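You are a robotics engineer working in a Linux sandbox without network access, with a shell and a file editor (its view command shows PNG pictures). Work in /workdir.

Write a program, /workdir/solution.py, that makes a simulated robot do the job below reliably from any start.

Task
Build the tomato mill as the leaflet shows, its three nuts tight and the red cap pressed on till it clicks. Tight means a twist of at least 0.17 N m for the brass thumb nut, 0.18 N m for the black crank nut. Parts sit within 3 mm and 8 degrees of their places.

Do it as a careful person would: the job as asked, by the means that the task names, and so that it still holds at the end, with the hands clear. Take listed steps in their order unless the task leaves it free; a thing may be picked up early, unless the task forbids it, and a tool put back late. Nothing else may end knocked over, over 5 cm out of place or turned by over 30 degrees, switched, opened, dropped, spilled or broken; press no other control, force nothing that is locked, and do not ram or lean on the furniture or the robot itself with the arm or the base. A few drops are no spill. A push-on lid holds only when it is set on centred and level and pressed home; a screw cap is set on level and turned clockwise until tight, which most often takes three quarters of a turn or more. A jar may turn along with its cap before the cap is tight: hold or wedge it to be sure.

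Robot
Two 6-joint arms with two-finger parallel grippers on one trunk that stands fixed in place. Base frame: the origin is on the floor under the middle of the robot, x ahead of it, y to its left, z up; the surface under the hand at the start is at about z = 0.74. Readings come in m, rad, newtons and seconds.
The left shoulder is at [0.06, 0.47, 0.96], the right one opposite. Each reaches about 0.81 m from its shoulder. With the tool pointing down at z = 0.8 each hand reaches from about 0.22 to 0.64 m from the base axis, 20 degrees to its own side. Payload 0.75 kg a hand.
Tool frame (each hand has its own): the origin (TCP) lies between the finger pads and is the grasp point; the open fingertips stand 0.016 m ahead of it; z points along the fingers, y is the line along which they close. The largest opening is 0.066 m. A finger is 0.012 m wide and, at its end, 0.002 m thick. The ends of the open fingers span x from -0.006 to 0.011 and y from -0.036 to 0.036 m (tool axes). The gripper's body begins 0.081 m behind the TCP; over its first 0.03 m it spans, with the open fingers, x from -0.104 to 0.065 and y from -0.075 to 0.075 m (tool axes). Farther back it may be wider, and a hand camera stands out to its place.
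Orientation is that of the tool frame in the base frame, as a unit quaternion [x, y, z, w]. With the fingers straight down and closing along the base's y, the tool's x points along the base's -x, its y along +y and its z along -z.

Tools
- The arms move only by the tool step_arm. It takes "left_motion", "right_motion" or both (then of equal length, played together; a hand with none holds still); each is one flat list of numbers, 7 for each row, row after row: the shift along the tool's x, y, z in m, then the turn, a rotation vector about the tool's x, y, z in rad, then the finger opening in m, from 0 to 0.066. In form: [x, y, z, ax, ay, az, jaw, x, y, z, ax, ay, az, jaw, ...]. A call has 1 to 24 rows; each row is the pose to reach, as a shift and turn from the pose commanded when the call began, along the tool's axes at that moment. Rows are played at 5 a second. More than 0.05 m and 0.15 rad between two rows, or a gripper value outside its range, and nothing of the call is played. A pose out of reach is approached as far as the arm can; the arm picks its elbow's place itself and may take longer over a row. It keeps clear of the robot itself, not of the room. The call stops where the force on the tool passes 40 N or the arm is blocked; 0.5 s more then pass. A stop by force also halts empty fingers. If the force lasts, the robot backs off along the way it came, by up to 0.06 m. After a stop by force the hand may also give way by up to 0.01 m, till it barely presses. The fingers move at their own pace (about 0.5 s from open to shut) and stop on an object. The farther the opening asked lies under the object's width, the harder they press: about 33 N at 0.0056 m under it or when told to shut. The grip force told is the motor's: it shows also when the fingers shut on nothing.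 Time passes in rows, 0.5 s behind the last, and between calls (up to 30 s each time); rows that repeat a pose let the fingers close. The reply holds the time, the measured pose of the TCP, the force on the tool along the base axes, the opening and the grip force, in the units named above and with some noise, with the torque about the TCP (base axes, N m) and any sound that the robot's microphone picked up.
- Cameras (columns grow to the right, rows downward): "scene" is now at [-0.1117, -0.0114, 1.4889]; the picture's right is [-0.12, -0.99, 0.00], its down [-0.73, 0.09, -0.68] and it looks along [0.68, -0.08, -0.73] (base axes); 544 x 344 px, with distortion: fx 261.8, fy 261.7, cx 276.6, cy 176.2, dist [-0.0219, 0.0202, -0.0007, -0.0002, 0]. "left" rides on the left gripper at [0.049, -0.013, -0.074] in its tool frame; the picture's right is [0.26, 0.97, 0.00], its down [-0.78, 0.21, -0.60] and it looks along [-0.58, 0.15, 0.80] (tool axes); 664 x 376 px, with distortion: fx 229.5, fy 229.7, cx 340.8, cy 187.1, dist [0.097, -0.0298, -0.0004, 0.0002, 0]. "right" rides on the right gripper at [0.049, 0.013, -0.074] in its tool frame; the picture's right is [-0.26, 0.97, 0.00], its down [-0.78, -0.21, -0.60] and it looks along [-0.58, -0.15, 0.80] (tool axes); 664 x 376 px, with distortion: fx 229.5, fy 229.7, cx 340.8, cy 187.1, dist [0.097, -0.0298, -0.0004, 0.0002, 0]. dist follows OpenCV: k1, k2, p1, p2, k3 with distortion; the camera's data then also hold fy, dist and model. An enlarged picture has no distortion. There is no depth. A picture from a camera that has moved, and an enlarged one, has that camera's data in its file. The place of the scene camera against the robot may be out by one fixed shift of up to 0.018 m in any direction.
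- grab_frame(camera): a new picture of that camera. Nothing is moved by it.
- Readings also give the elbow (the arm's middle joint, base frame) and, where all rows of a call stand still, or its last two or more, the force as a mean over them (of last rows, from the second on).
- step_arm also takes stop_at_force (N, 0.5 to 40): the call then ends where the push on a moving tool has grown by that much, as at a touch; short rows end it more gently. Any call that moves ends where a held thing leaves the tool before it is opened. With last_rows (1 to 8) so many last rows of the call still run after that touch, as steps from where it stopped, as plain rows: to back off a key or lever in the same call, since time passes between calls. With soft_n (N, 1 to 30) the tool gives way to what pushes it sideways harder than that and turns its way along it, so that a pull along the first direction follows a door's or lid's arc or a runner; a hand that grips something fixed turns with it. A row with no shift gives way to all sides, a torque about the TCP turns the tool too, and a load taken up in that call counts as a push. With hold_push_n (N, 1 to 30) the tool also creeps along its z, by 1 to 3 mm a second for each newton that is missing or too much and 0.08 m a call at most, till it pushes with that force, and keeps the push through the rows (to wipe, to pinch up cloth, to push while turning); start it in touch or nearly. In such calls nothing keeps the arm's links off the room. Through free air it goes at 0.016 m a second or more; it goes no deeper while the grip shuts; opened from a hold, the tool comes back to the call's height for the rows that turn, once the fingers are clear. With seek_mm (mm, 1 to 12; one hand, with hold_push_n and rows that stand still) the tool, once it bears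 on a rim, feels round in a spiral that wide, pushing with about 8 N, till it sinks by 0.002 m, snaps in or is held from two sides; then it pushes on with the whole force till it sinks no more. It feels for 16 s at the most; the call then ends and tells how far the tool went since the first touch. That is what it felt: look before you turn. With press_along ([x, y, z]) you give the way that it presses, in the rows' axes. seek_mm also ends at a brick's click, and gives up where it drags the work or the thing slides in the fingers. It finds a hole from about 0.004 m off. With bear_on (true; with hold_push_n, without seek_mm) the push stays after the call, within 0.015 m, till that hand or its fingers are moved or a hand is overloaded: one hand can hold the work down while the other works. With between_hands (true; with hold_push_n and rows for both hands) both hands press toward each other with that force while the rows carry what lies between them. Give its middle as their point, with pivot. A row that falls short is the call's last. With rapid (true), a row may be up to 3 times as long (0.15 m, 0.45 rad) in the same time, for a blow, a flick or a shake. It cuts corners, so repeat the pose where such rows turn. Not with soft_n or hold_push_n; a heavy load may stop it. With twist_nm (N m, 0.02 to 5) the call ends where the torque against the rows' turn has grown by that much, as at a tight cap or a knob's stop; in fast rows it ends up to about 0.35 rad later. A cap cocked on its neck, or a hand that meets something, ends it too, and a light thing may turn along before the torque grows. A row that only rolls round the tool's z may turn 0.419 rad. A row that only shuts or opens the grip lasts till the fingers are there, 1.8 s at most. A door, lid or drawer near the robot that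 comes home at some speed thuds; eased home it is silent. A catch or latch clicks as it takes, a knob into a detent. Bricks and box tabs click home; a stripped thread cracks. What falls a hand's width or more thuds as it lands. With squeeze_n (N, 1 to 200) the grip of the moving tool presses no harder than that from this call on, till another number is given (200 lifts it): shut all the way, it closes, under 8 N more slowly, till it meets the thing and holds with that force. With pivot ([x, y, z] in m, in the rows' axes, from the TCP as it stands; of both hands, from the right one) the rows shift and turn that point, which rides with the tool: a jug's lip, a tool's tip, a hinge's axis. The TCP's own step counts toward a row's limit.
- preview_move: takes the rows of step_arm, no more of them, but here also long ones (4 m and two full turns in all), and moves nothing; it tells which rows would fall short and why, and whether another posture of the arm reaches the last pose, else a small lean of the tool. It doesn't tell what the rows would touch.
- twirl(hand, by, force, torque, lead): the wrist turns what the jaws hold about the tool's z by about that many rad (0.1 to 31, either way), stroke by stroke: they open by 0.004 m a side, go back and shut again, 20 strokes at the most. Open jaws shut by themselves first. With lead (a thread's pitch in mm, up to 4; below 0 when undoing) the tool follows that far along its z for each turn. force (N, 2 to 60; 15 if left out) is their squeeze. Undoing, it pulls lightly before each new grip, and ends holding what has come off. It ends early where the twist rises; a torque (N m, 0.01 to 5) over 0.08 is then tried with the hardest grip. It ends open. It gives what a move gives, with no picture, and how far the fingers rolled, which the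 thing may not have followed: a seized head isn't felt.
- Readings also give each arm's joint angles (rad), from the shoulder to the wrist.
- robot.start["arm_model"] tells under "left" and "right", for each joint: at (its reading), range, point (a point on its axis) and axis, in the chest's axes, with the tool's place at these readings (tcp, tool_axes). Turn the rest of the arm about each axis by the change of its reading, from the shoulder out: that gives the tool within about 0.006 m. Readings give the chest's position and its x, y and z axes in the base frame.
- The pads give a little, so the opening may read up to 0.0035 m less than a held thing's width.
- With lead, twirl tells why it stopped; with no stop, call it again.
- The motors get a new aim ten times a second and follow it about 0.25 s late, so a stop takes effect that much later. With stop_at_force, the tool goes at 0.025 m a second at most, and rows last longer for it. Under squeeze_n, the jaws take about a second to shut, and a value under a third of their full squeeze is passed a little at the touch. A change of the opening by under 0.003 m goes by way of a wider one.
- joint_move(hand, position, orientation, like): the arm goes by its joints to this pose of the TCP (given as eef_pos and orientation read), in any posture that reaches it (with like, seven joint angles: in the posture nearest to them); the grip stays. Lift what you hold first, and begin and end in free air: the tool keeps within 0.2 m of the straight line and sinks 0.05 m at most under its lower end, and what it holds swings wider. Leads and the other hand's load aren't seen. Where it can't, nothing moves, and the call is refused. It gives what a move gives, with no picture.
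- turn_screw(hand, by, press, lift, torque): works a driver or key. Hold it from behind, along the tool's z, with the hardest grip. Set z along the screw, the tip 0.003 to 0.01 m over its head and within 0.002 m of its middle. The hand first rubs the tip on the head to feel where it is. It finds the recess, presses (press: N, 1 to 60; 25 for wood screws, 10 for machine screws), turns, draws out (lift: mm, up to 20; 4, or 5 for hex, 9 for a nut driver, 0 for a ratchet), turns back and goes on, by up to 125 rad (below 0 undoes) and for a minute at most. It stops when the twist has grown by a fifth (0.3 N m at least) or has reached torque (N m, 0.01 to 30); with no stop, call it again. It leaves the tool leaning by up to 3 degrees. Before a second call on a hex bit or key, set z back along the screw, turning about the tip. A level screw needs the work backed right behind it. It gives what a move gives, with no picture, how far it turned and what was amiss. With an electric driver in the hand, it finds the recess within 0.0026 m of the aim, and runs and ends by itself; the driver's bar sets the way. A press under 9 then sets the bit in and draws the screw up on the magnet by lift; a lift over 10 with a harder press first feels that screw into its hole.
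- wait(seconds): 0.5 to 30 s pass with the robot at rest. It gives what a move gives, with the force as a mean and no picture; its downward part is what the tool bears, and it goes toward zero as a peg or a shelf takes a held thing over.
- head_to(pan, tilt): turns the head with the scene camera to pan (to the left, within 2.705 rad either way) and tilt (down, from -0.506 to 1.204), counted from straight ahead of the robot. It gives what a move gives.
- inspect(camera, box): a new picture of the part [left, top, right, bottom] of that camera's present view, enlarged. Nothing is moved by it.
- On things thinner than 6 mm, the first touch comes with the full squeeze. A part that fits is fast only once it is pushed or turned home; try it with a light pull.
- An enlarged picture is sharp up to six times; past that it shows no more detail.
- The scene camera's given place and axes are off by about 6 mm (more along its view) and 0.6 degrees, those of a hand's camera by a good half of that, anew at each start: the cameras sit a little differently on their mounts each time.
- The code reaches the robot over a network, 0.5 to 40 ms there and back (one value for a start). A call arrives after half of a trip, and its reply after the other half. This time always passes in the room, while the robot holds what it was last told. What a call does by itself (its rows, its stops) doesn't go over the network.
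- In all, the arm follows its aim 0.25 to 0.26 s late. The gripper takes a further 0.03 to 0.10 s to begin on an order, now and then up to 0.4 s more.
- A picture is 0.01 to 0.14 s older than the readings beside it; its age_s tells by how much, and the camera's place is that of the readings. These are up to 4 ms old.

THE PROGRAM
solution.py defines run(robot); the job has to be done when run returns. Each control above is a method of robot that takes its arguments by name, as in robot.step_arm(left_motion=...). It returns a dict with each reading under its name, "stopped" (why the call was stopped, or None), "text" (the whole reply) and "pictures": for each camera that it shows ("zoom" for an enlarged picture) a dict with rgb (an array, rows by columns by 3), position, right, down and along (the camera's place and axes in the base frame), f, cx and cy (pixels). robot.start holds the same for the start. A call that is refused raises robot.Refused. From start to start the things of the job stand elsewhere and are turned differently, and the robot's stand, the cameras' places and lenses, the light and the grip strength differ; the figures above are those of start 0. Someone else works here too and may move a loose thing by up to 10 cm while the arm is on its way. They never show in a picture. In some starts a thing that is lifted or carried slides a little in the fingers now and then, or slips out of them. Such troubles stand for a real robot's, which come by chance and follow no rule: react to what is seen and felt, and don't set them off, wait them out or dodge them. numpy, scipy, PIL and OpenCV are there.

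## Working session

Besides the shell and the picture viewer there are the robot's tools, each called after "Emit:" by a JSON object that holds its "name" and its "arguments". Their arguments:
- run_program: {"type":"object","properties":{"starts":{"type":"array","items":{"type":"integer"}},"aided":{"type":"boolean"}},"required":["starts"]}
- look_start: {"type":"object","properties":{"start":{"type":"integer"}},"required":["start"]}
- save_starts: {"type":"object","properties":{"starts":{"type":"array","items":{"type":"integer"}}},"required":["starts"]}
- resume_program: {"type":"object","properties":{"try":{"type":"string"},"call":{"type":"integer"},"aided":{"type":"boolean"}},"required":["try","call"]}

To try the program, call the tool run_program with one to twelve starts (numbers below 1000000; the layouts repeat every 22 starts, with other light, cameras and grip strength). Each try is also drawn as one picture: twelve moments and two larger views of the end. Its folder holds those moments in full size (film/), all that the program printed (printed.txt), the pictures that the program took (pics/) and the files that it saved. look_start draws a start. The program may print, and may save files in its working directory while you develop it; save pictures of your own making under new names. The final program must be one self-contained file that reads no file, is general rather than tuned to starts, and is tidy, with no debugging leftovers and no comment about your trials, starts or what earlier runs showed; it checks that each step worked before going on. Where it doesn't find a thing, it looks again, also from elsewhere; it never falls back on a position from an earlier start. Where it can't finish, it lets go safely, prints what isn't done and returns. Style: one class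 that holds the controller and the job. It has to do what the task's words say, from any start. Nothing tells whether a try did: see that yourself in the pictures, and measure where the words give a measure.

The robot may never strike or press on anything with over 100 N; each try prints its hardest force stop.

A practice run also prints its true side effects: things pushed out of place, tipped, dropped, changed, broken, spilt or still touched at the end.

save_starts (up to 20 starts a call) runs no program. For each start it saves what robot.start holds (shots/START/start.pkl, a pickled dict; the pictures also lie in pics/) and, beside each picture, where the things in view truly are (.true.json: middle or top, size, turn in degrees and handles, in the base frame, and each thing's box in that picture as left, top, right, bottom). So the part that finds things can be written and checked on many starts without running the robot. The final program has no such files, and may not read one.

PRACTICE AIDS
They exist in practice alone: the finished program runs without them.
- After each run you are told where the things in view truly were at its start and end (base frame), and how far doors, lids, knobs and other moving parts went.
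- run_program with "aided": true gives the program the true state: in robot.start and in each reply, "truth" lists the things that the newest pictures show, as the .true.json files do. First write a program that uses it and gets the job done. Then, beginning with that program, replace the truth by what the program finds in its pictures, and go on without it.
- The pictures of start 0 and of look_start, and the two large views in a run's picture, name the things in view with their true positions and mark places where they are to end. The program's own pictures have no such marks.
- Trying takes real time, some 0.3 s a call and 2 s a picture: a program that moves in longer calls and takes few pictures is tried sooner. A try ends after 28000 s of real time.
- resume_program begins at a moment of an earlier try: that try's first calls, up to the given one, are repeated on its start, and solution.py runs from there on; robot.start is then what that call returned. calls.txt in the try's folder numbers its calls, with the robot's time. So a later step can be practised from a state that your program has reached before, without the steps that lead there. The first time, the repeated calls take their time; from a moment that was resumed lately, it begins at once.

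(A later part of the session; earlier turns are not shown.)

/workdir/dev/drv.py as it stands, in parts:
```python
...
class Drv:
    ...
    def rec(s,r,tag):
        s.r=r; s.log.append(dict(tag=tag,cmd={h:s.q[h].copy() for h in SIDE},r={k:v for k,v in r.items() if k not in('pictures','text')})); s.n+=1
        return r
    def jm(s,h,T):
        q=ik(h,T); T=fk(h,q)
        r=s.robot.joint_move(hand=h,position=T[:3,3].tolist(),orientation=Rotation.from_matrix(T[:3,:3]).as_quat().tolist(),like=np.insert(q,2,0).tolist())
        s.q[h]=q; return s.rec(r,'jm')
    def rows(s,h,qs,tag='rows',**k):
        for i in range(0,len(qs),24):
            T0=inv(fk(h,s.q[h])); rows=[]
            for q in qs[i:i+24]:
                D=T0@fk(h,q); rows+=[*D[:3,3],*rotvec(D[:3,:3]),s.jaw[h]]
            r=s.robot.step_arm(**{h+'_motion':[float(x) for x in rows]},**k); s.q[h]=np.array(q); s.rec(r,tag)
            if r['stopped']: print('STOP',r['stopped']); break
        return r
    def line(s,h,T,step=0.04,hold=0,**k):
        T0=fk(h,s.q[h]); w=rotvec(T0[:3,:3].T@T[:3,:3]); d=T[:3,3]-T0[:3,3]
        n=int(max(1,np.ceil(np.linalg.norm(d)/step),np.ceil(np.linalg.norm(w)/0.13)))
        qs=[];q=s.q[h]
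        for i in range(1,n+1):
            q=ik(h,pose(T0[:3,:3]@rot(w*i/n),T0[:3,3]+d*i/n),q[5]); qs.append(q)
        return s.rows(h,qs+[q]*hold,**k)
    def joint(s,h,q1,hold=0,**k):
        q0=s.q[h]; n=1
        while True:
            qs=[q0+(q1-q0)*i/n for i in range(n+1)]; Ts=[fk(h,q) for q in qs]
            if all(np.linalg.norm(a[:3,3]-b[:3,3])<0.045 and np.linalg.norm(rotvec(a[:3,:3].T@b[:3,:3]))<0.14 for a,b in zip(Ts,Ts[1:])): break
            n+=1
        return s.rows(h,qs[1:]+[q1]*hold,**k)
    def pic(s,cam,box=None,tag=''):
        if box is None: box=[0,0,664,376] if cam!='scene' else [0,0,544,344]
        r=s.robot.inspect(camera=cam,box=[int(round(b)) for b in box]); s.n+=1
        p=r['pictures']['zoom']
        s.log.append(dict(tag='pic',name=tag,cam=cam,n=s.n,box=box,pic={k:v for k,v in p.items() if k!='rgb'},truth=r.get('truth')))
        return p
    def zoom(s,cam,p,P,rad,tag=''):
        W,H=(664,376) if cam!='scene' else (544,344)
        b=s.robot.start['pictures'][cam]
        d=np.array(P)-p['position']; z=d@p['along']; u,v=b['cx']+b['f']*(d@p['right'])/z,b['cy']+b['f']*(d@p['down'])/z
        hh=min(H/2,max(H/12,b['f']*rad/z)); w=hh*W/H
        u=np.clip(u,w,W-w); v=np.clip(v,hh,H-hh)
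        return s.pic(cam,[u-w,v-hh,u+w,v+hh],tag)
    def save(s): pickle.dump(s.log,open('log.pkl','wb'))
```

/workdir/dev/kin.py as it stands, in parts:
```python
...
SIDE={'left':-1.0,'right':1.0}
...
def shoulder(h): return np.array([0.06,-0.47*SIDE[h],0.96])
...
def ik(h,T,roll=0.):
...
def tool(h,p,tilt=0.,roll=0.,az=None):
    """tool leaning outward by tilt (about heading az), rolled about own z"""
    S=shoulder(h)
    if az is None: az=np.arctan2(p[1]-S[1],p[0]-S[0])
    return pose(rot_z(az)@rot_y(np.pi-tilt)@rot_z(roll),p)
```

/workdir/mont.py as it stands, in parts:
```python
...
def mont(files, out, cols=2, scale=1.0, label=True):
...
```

View /workdir/v/a.png

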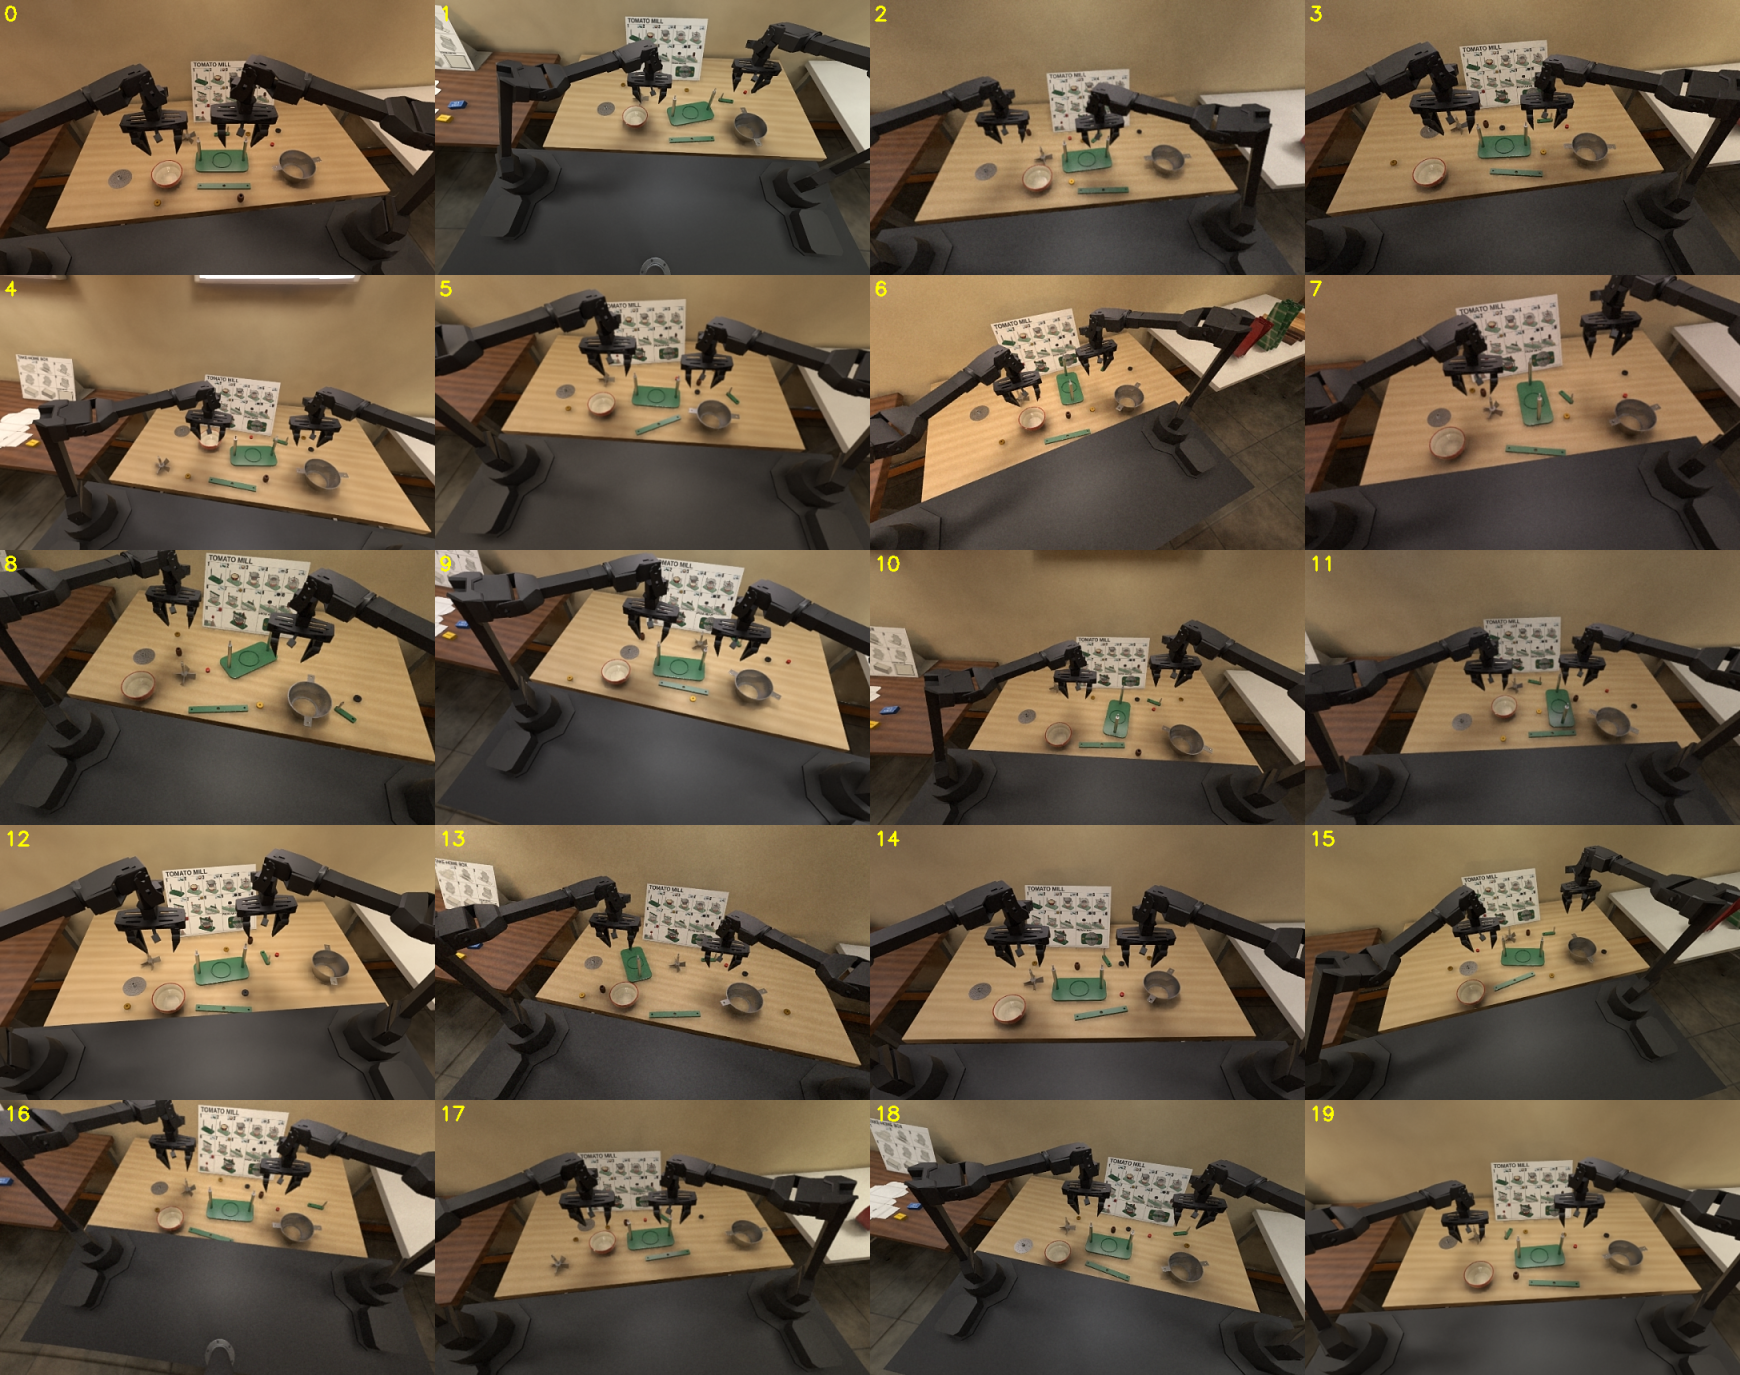

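```bash
cd /workdir && ls runs/006_start3 runs/006_start3/pics | grep -v json | tr '\n' ' '; df -h . | tail -1; du -sh runs
```

```text
runs/006_start3: calls.txt film film.png log.pkl pics printed.txt solution.py  runs/006_start3/pics: 000_left.png 000_right.png 000_scene.png 004_zoom.png 005_zoom.png 006_zoom.png 007_zoom.png 008_zoom.png 009_zoom.png 010_zoom.png 011_zoom.png 012_zoom.png 013_zoom.png 014_zoom.png 015_zoom.png 016_zoom.png 019_zoom.png 021_zoom.png 023_zoom.png 025_zoom.png 028_zoom.png 030_zoom.png 033_zoom.png 035_zoom.png 037_zoom.png 039_zoom.png 042_zoom.png 044_zoom.png 046_zoom.png 048_zoom.png 051_zoom.png 053_zoom.png 055_zoom.png 058_zoom.png 062_zoom.png 064_zoom.png 068_zoom.png 071_zoom.png 073_zoom.png 076_zoom.png 078_zoom.png 081_zoom.png 085_zoom.png 087_zoom.png 089_zoom.png 091_zoom.png 094_zoom.png 096_zoom.png 098_zoom.png 100_zoom.png 103_zoom.png 105_zoom.png 107_zoom.png 110_zoom.png 112_zoom.png 114_zoom.png 116_zoom.png 119_zoom.png 121_zoom.png 125_zoom.png 127_zoom.png 130_zoom.png 132_zoom.png 135_zoom.png 137_zoom.png 140_zoom.png 142_zoom.png 144_zoom.png /dev/vda        252G  1.6G   80G   2% /
135M	runs
```

```bash
cd /workdir && cat > dev/logs.py <<'EOF'
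import pickle, cv2, numpy as np, json, glob
def load(run):
    L=pickle.load(open(f'/workdir/runs/{run}/log.pkl','rb')); last=None; pics=[]
    files=sorted(glob.glob(f'/workdir/runs/{run}/pics/*_zoom.png'),key=lambda f:int(f.split('/')[-1].split('_')[0]))
    for e in L:
        if e['tag']=='pic':
            e['file']=files[len(pics)]; e['state']=last; pics.append(e)
        else: last=e
    assert len(pics)==len(files)
    return L,pics
def rgb(e): return cv2.imread(e['file'])[:,:,::-1].copy()
EOF
python3 -c "
import sys; sys.path.insert(0,'dev')
from logs import *; from mont import mont
L,P=load('006_start3')
c=[e for e in P if e['name']=='calib']
print(c[0]['pic'], rgb(c[0]).shape)
mont([e['file'] for e in c[::3]][:9],'v/a2.png',3,0.7)
"; head -22 runs/006_start3/calls.txt | tail -8
```

```text
{'position': array([0.2414, 0.0096, 1.0399]), 'right': array([-0.3209,  0.9094, -0.2645]), 'down': array([0.6205, 0.4129, 0.6667]), 'along': array([ 0.7155,  0.0498, -0.6968]), 'f': 241.0, 'cx': 343.2, 'cy': 187.1, 'age_s': 0.027} (377, 664, 3)
15 4.7 s inspect
16 4.7 s inspect
17 8.4 s step_arm
18 8.4 s inspect
19 9.8 s step_arm
20 9.8 s inspect
21 11.1 s step_arm
22 11.1 s inspect
```

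View /workdir/v/a2.png

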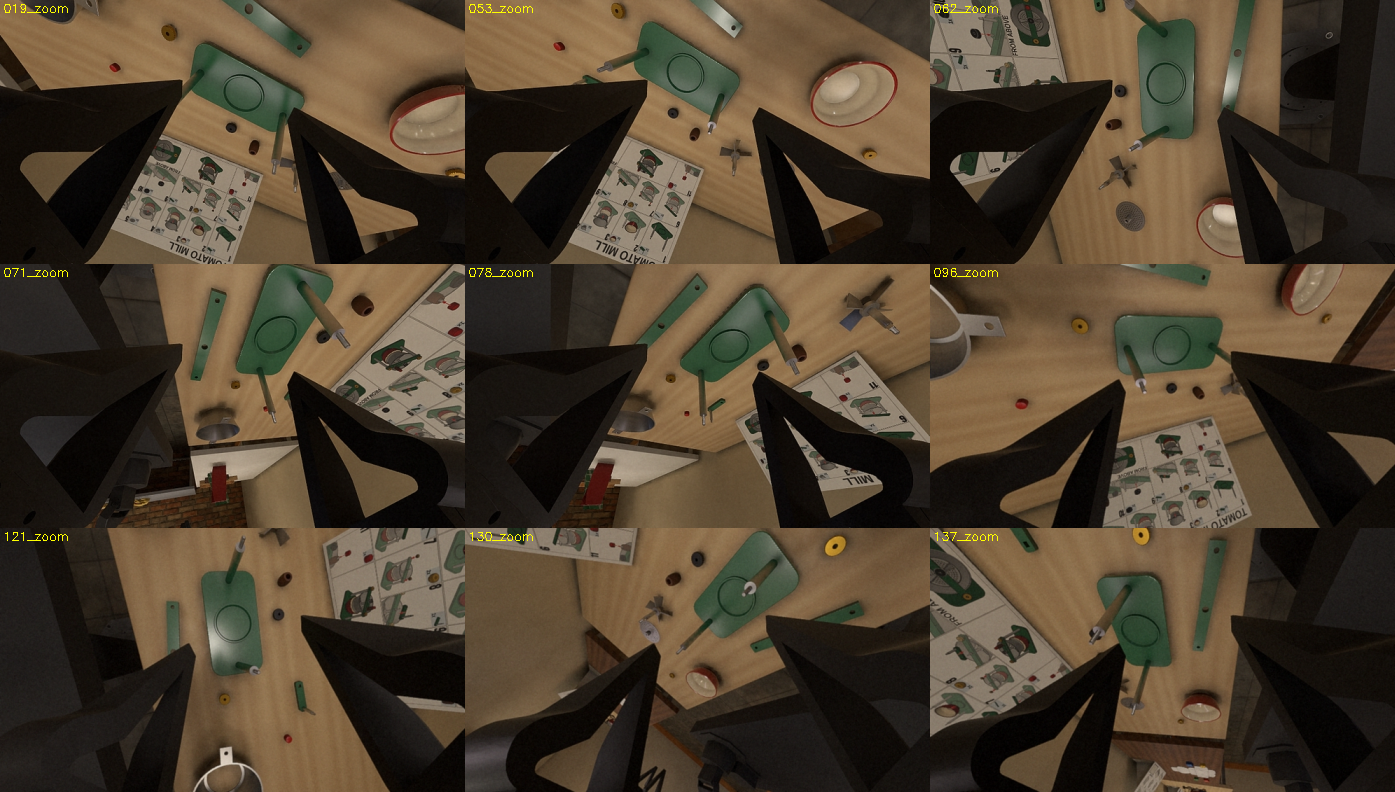

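```bash
cd /workdir && cat > solution.py <<'EOF'
import sys; sys.path.insert(0,'/workdir/dev')
from drv import *
def run(robot):
    d=Drv(robot); t0=time.time()
    truth=robot.start['truth']
    park={h:tool(h,[0.25,-0.45*SIDE[h],1.05]) for h in SIDE}
    for h in SIDE: d.jm(h,park[h])
    d.rec(robot.head_to(pan=0,tilt=0.75),'head')
    p=d.pic('scene',tag='all'); truth=d.log[-1]['truth'] or truth
    things={(t['name'],tuple(t['centre'])):t for t in list(truth)+list(robot.start['truth'])}
    h='right'
    for tilt,roll,jaw in [(0.75,0,0.066),(0.75,np.pi/2,0.066),(0.75,-np.pi/2,0.02),(0.75,3.0,0.0)]:
        T=tool(h,[0.42,-0.08,1.08],tilt,roll,az=0); d.jaw[h]=jaw
        d.joint(h,ik(h,T),hold=3); d.zoom('scene',p,T[:3,3]-0.09*T[:3,2],0.13,'gripper')
    for hh in SIDE:
        for jaw in (0.066,0.045,0.025,0.012,0.0):
            d.jaw[hh]=jaw; d.rows(hh,[d.q[hh]]*4); d.pic(hh,tag='jaw'); d.pic(hh,[240,100,440,213],tag='jawz')
        d.jaw[hh]=0.066
    d.joint(h,ik(h,park[h]))
    S=[np.array(c) for (n,c) in things if 'stand' in n][0]
    for (n,c),t in things.items():
        if 'leaflet' in n: continue
        c=np.array(c); h='left' if c[1]>0 else 'right'
        rad=np.linalg.norm(t['size'])/2
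        views=[]
        for tilt,dist,daz in [(1.0,0.06,0),(1.0,0.06,0.6),(1.0,0.06,-0.6),(0.5,0.04,0),(0.05,0.05,0)]:
            az=np.arctan2(*(c-shoulder(h))[1::-1])+daz
            T=tool(h,c,tilt,0,az); T[:3,3]-=T[:3,2]*(dist+rad*1.2)
            q=ik(h,T)
            if q is None or q[4]<0.25 or abs(q[3])>2.2 or q[2]>2.6: continue
            pts=np.array([[x,y,z,1] for x in(-0.1,0,0.065) for y in(-0.075,0,0.075) for z in(-0.08,-0.15)]+[[0,0.04,0.016,1],[0,-0.04,0.016,1],[0,0,-0.25,1]])@T.T
            ok=not np.any((pts[:,0]<0.22)&(pts[:,2]<0.9))
            for (n2,c2),t2 in things.items():
                if 'leaflet' in n2: continue
                if np.any((np.linalg.norm(pts[:,:2]-c2[:2],axis=1)<t2['size'][0]/2+0.04)&(pts[:,2]<t2['foot_top_z'][1]+0.025)): ok=False
            if ok: views.append((T,q))
        for T,q in views:
            U=T.copy(); U[2,3]=max(U[2,3],0.99)
            for k in range(30):
                if ik(h,U) is not None and ik(h,U)[2]>0.4: break
                U[:2,3]+=0.03*(shoulder(h)-U[:3,3])[:2]
            qu=ik(h,U)
            d.joint(h,qu); d.line(h,T,hold=2)
            pp=d.pic(h,tag='full '+n); d.zoom(h,pp,c,rad+0.012,'close '+n)
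            if 'stand' in n:
                a=np.radians(t['yaw'])
                for sg in (1,-1): d.zoom(h,pp,c+[sg*0.094*np.cos(a),sg*0.094*np.sin(a),0.068],0.035,'close stud')
            if 'rotor' in n: d.zoom(h,pp,c+[0,0,0.03],0.03,'close rotortop')
            d.line(h,U)
        d.joint(h,ik(h,park[h]))
    d.save(); print('real',time.time()-t0, time.strftime('%X'))
EOF
```

```text
(no output)
```

Emit:
{"name": "run_program", "arguments": {"starts": [16,18], "aided": true}}

```text
start 16: the program ran to its end; ended at 129 s after 132 calls; force stops 0; side effects: none; picture: runs/007_start16/film.png
truly, at the start (base frame, m): tomato mill stand middle [0.392, 0.028, 0.819], turned -89.0 degrees; sauce bowl middle [0.284, 0.292, 0.766], turned 91.0 degrees; mill hopper middle [0.302, -0.27, 0.773], turned -86.0 degrees; sieve disc middle [0.49, 0.418, 0.75], turned 92.0 degrees; mill rotor middle [0.488, 0.26, 0.786], turned -59.0 degrees; mill bridge middle [0.24, 0.101, 0.745], turned -101.0 degrees; mill crank middle [0.475, -0.398, 0.767], turned -100.0 degrees; wooden grip middle [0.5, -0.119, 0.758], turned -24.0 degrees; brass thumb nut middle [0.345, 0.385, 0.746], turned -74.0 degrees; brass thumb nut middle [0.586, 0.102, 0.746], turned 120.0 degrees; black crank nut middle [0.558, -0.046, 0.747], turned -136.0 degrees; red grip cap middle [0.43, -0.205, 0.747], turned 107.0 degrees; tomato mill leaflet middle [0.726, 0.024, 0.873], turned -91.0 degrees
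truly, at the end (base frame, m): tomato mill stand middle [0.392, 0.028, 0.819], turned -89.0 degrees; sauce bowl middle [0.284, 0.292, 0.766], turned 91.0 degrees; mill hopper middle [0.302, -0.27, 0.773], turned -86.0 degrees; sieve disc middle [0.49, 0.418, 0.75], turned 92.0 degrees; mill rotor middle [0.488, 0.26, 0.786], turned -59.0 degrees; mill bridge middle [0.24, 0.101, 0.745], turned -101.0 degrees; mill crank middle [0.475, -0.398, 0.767], turned -100.0 degrees; wooden grip middle [0.5, -0.119, 0.758], turned -24.0 degrees; brass thumb nut middle [0.345, 0.385, 0.746], turned -74.0 degrees; brass thumb nut middle [0.586, 0.102, 0.746], turned 120.0 degrees; black crank nut middle [0.558, -0.046, 0.747], turned -136.0 degrees
real 141.66098356246948 09:41:30

start 18: the program ran to its end; ended at 140 s after 143 calls; force stops 0; side effects: none; picture: runs/007_start18/film.png
truly, at the start (base frame, m): tomato mill stand middle [0.398, 0.05, 0.819], turned -90.0 degrees; sauce bowl middle [0.282, 0.274, 0.766], turned -172.0 degrees; mill hopper middle [0.328, -0.292, 0.773], turned 112.0 degrees; sieve disc middle [0.301, 0.473, 0.75], turned -121.0 degrees; mill rotor middle [0.463, 0.291, 0.786], turned -88.0 degrees; mill bridge middle [0.26, 0.035, 0.745], turned -100.0 degrees; mill crank middle [0.572, -0.313, 0.767], turned -70.0 degrees; wooden grip middle [0.499, 0.045, 0.758], turned 159.0 degrees; brass thumb nut middle [0.549, 0.252, 0.746], turned 0.0 degrees; brass thumb nut middle [0.492, -0.337, 0.746], turned -158.0 degrees; black crank nut middle [0.532, -0.034, 0.747], turned -3.0 degrees; red grip cap middle [0.513, -0.149, 0.747], turned 146.0 degrees; tomato mill leaflet middle [0.713, -0.067, 0.873], turned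 -92.0 degrees
truly, at the end (base frame, m): tomato mill stand middle [0.398, 0.05, 0.819], turned -90.0 degrees; sauce bowl middle [0.282, 0.274, 0.766], turned -172.0 degrees; mill hopper middle [0.328, -0.292, 0.773], turned 112.0 degrees; sieve disc middle [0.301, 0.473, 0.75], turned -121.0 degrees; mill rotor middle [0.463, 0.291, 0.786], turned -88.0 degrees; mill bridge middle [0.26, 0.035, 0.745], turned -100.0 degrees; mill crank middle [0.572, -0.313, 0.767], turned -70.0 degrees; wooden grip middle [0.499, 0.045, 0.758], turned 159.0 degrees; brass thumb nut middle [0.549, 0.252, 0.746], turned 0.0 degrees; brass thumb nut middle [0.424, -0.307, 0.746], turned -153.0 degrees; black crank nut middle [0.532, -0.034, 0.747], turned -3.0 degrees; red grip cap middle [0.513, -0.149, 0.747], turned 146.0 degrees
real 151.29358530044556 09:41:39
```

```bash
cd /workdir && python3 -c "
import sys; sys.path.insert(0,'dev')
from logs import *; from mont import mont
from collections import Counter
for r in ('007_start16','007_start18'):
    L,P=load(r); print(Counter(e['name'] for e in P if 'close' in e['name']))
mont([e['file'] for e in P if e['name']=='gripper'],'v/a.png',2,1.3)
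mont([e['file'] for e in P if e['name']in('jaw','jawz') and e['cam']=='right'][:],'v/b.png',4,0.55)
"
```

```text
Counter({'close stud': 8, 'close tomato mill stand': 4, 'close mill rotor': 3, 'close rotortop': 3, 'close sieve disc': 2, 'close mill crank': 2, 'close sauce bowl': 1, 'close mill hopper': 1})
Counter({'close stud': 8, 'close tomato mill stand': 4, 'close mill rotor': 3, 'close rotortop': 3, 'close mill crank': 2, 'close brass thumb nut': 2, 'close sauce bowl': 1, 'close mill hopper': 1, 'close sieve disc': 1, 'close red grip cap': 1})
```

View /workdir/v/a.png

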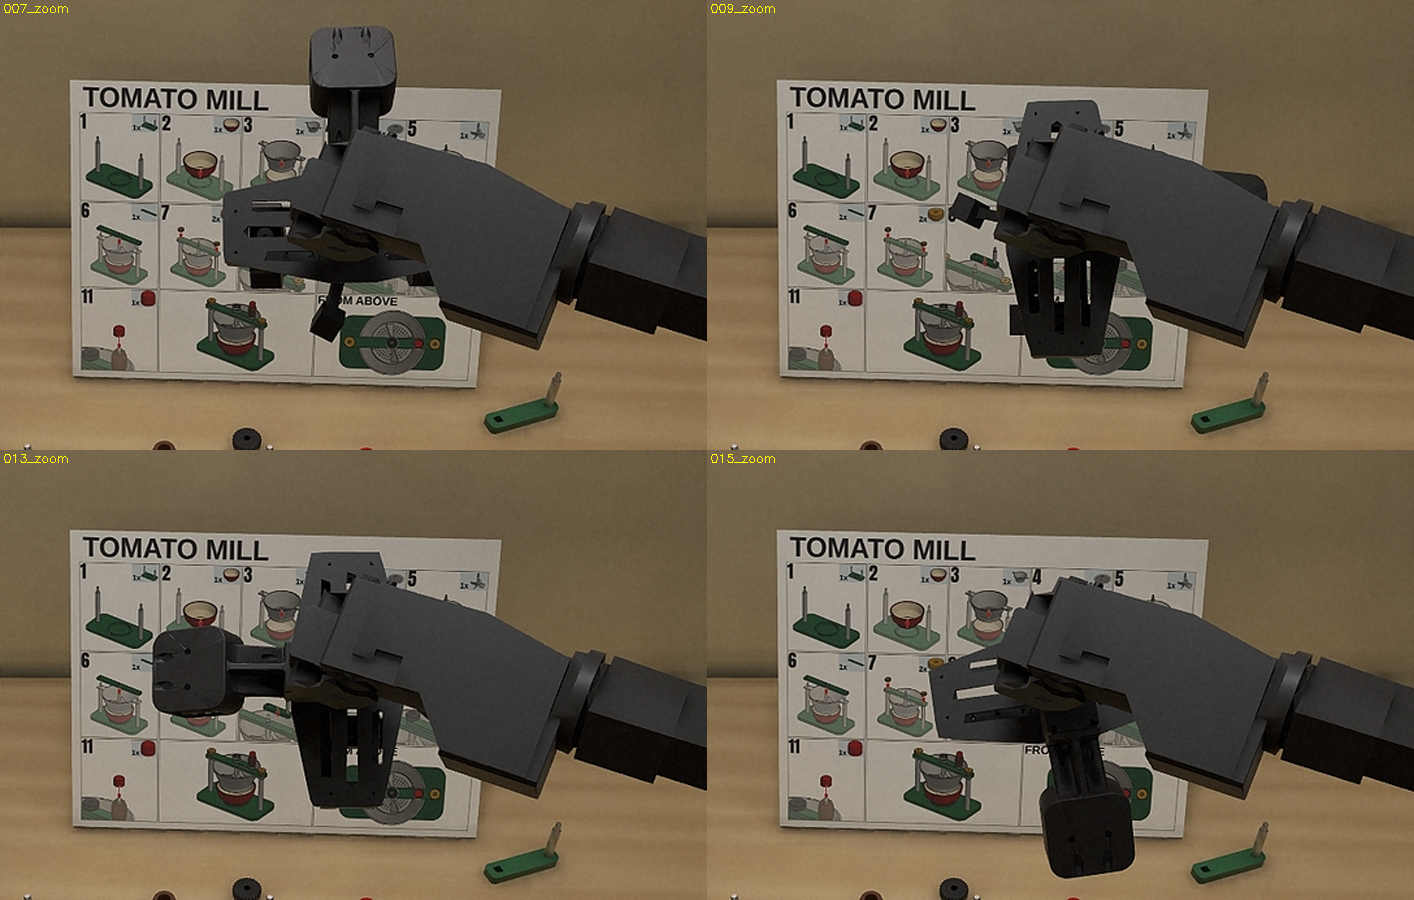

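View /workdir/v/b.png

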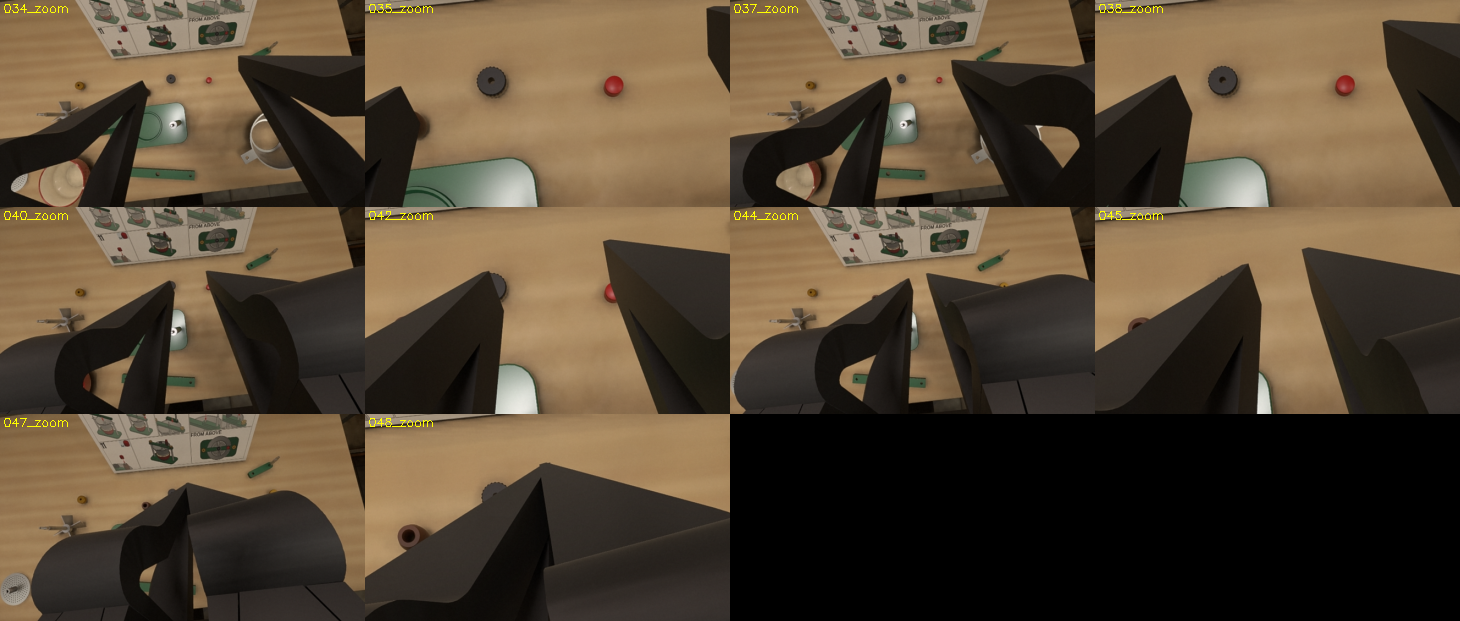

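```bash
cd /workdir && python3 -c "
import sys; sys.path.insert(0,'dev')
from logs import *; from mont import mont
A=load('007_start16')[1]; B=load('007_start18')[1]
g=lambda P,n:[e['file'] for e in P if e['name'].startswith('close') and n in e['name']]
mont([g(A,'stud')[0],g(A,'stand')[0],g(A,'mill rotor')[0],g(A,'rotortop')[0],g(B,'mill rotor')[1],g(B,'rotortop')[2],g(A,'sieve')[0],g(A,'crank')[0],g(B,'crank')[1],g(B,'brass')[0],g(B,'brass')[1],g(B,'cap')[0],g(A,'bowl')[0],g(B,'hopper')[0],g(A,'sieve')[1]],'v/a.png',3,0.85)
"
```

```text
(no output)
```

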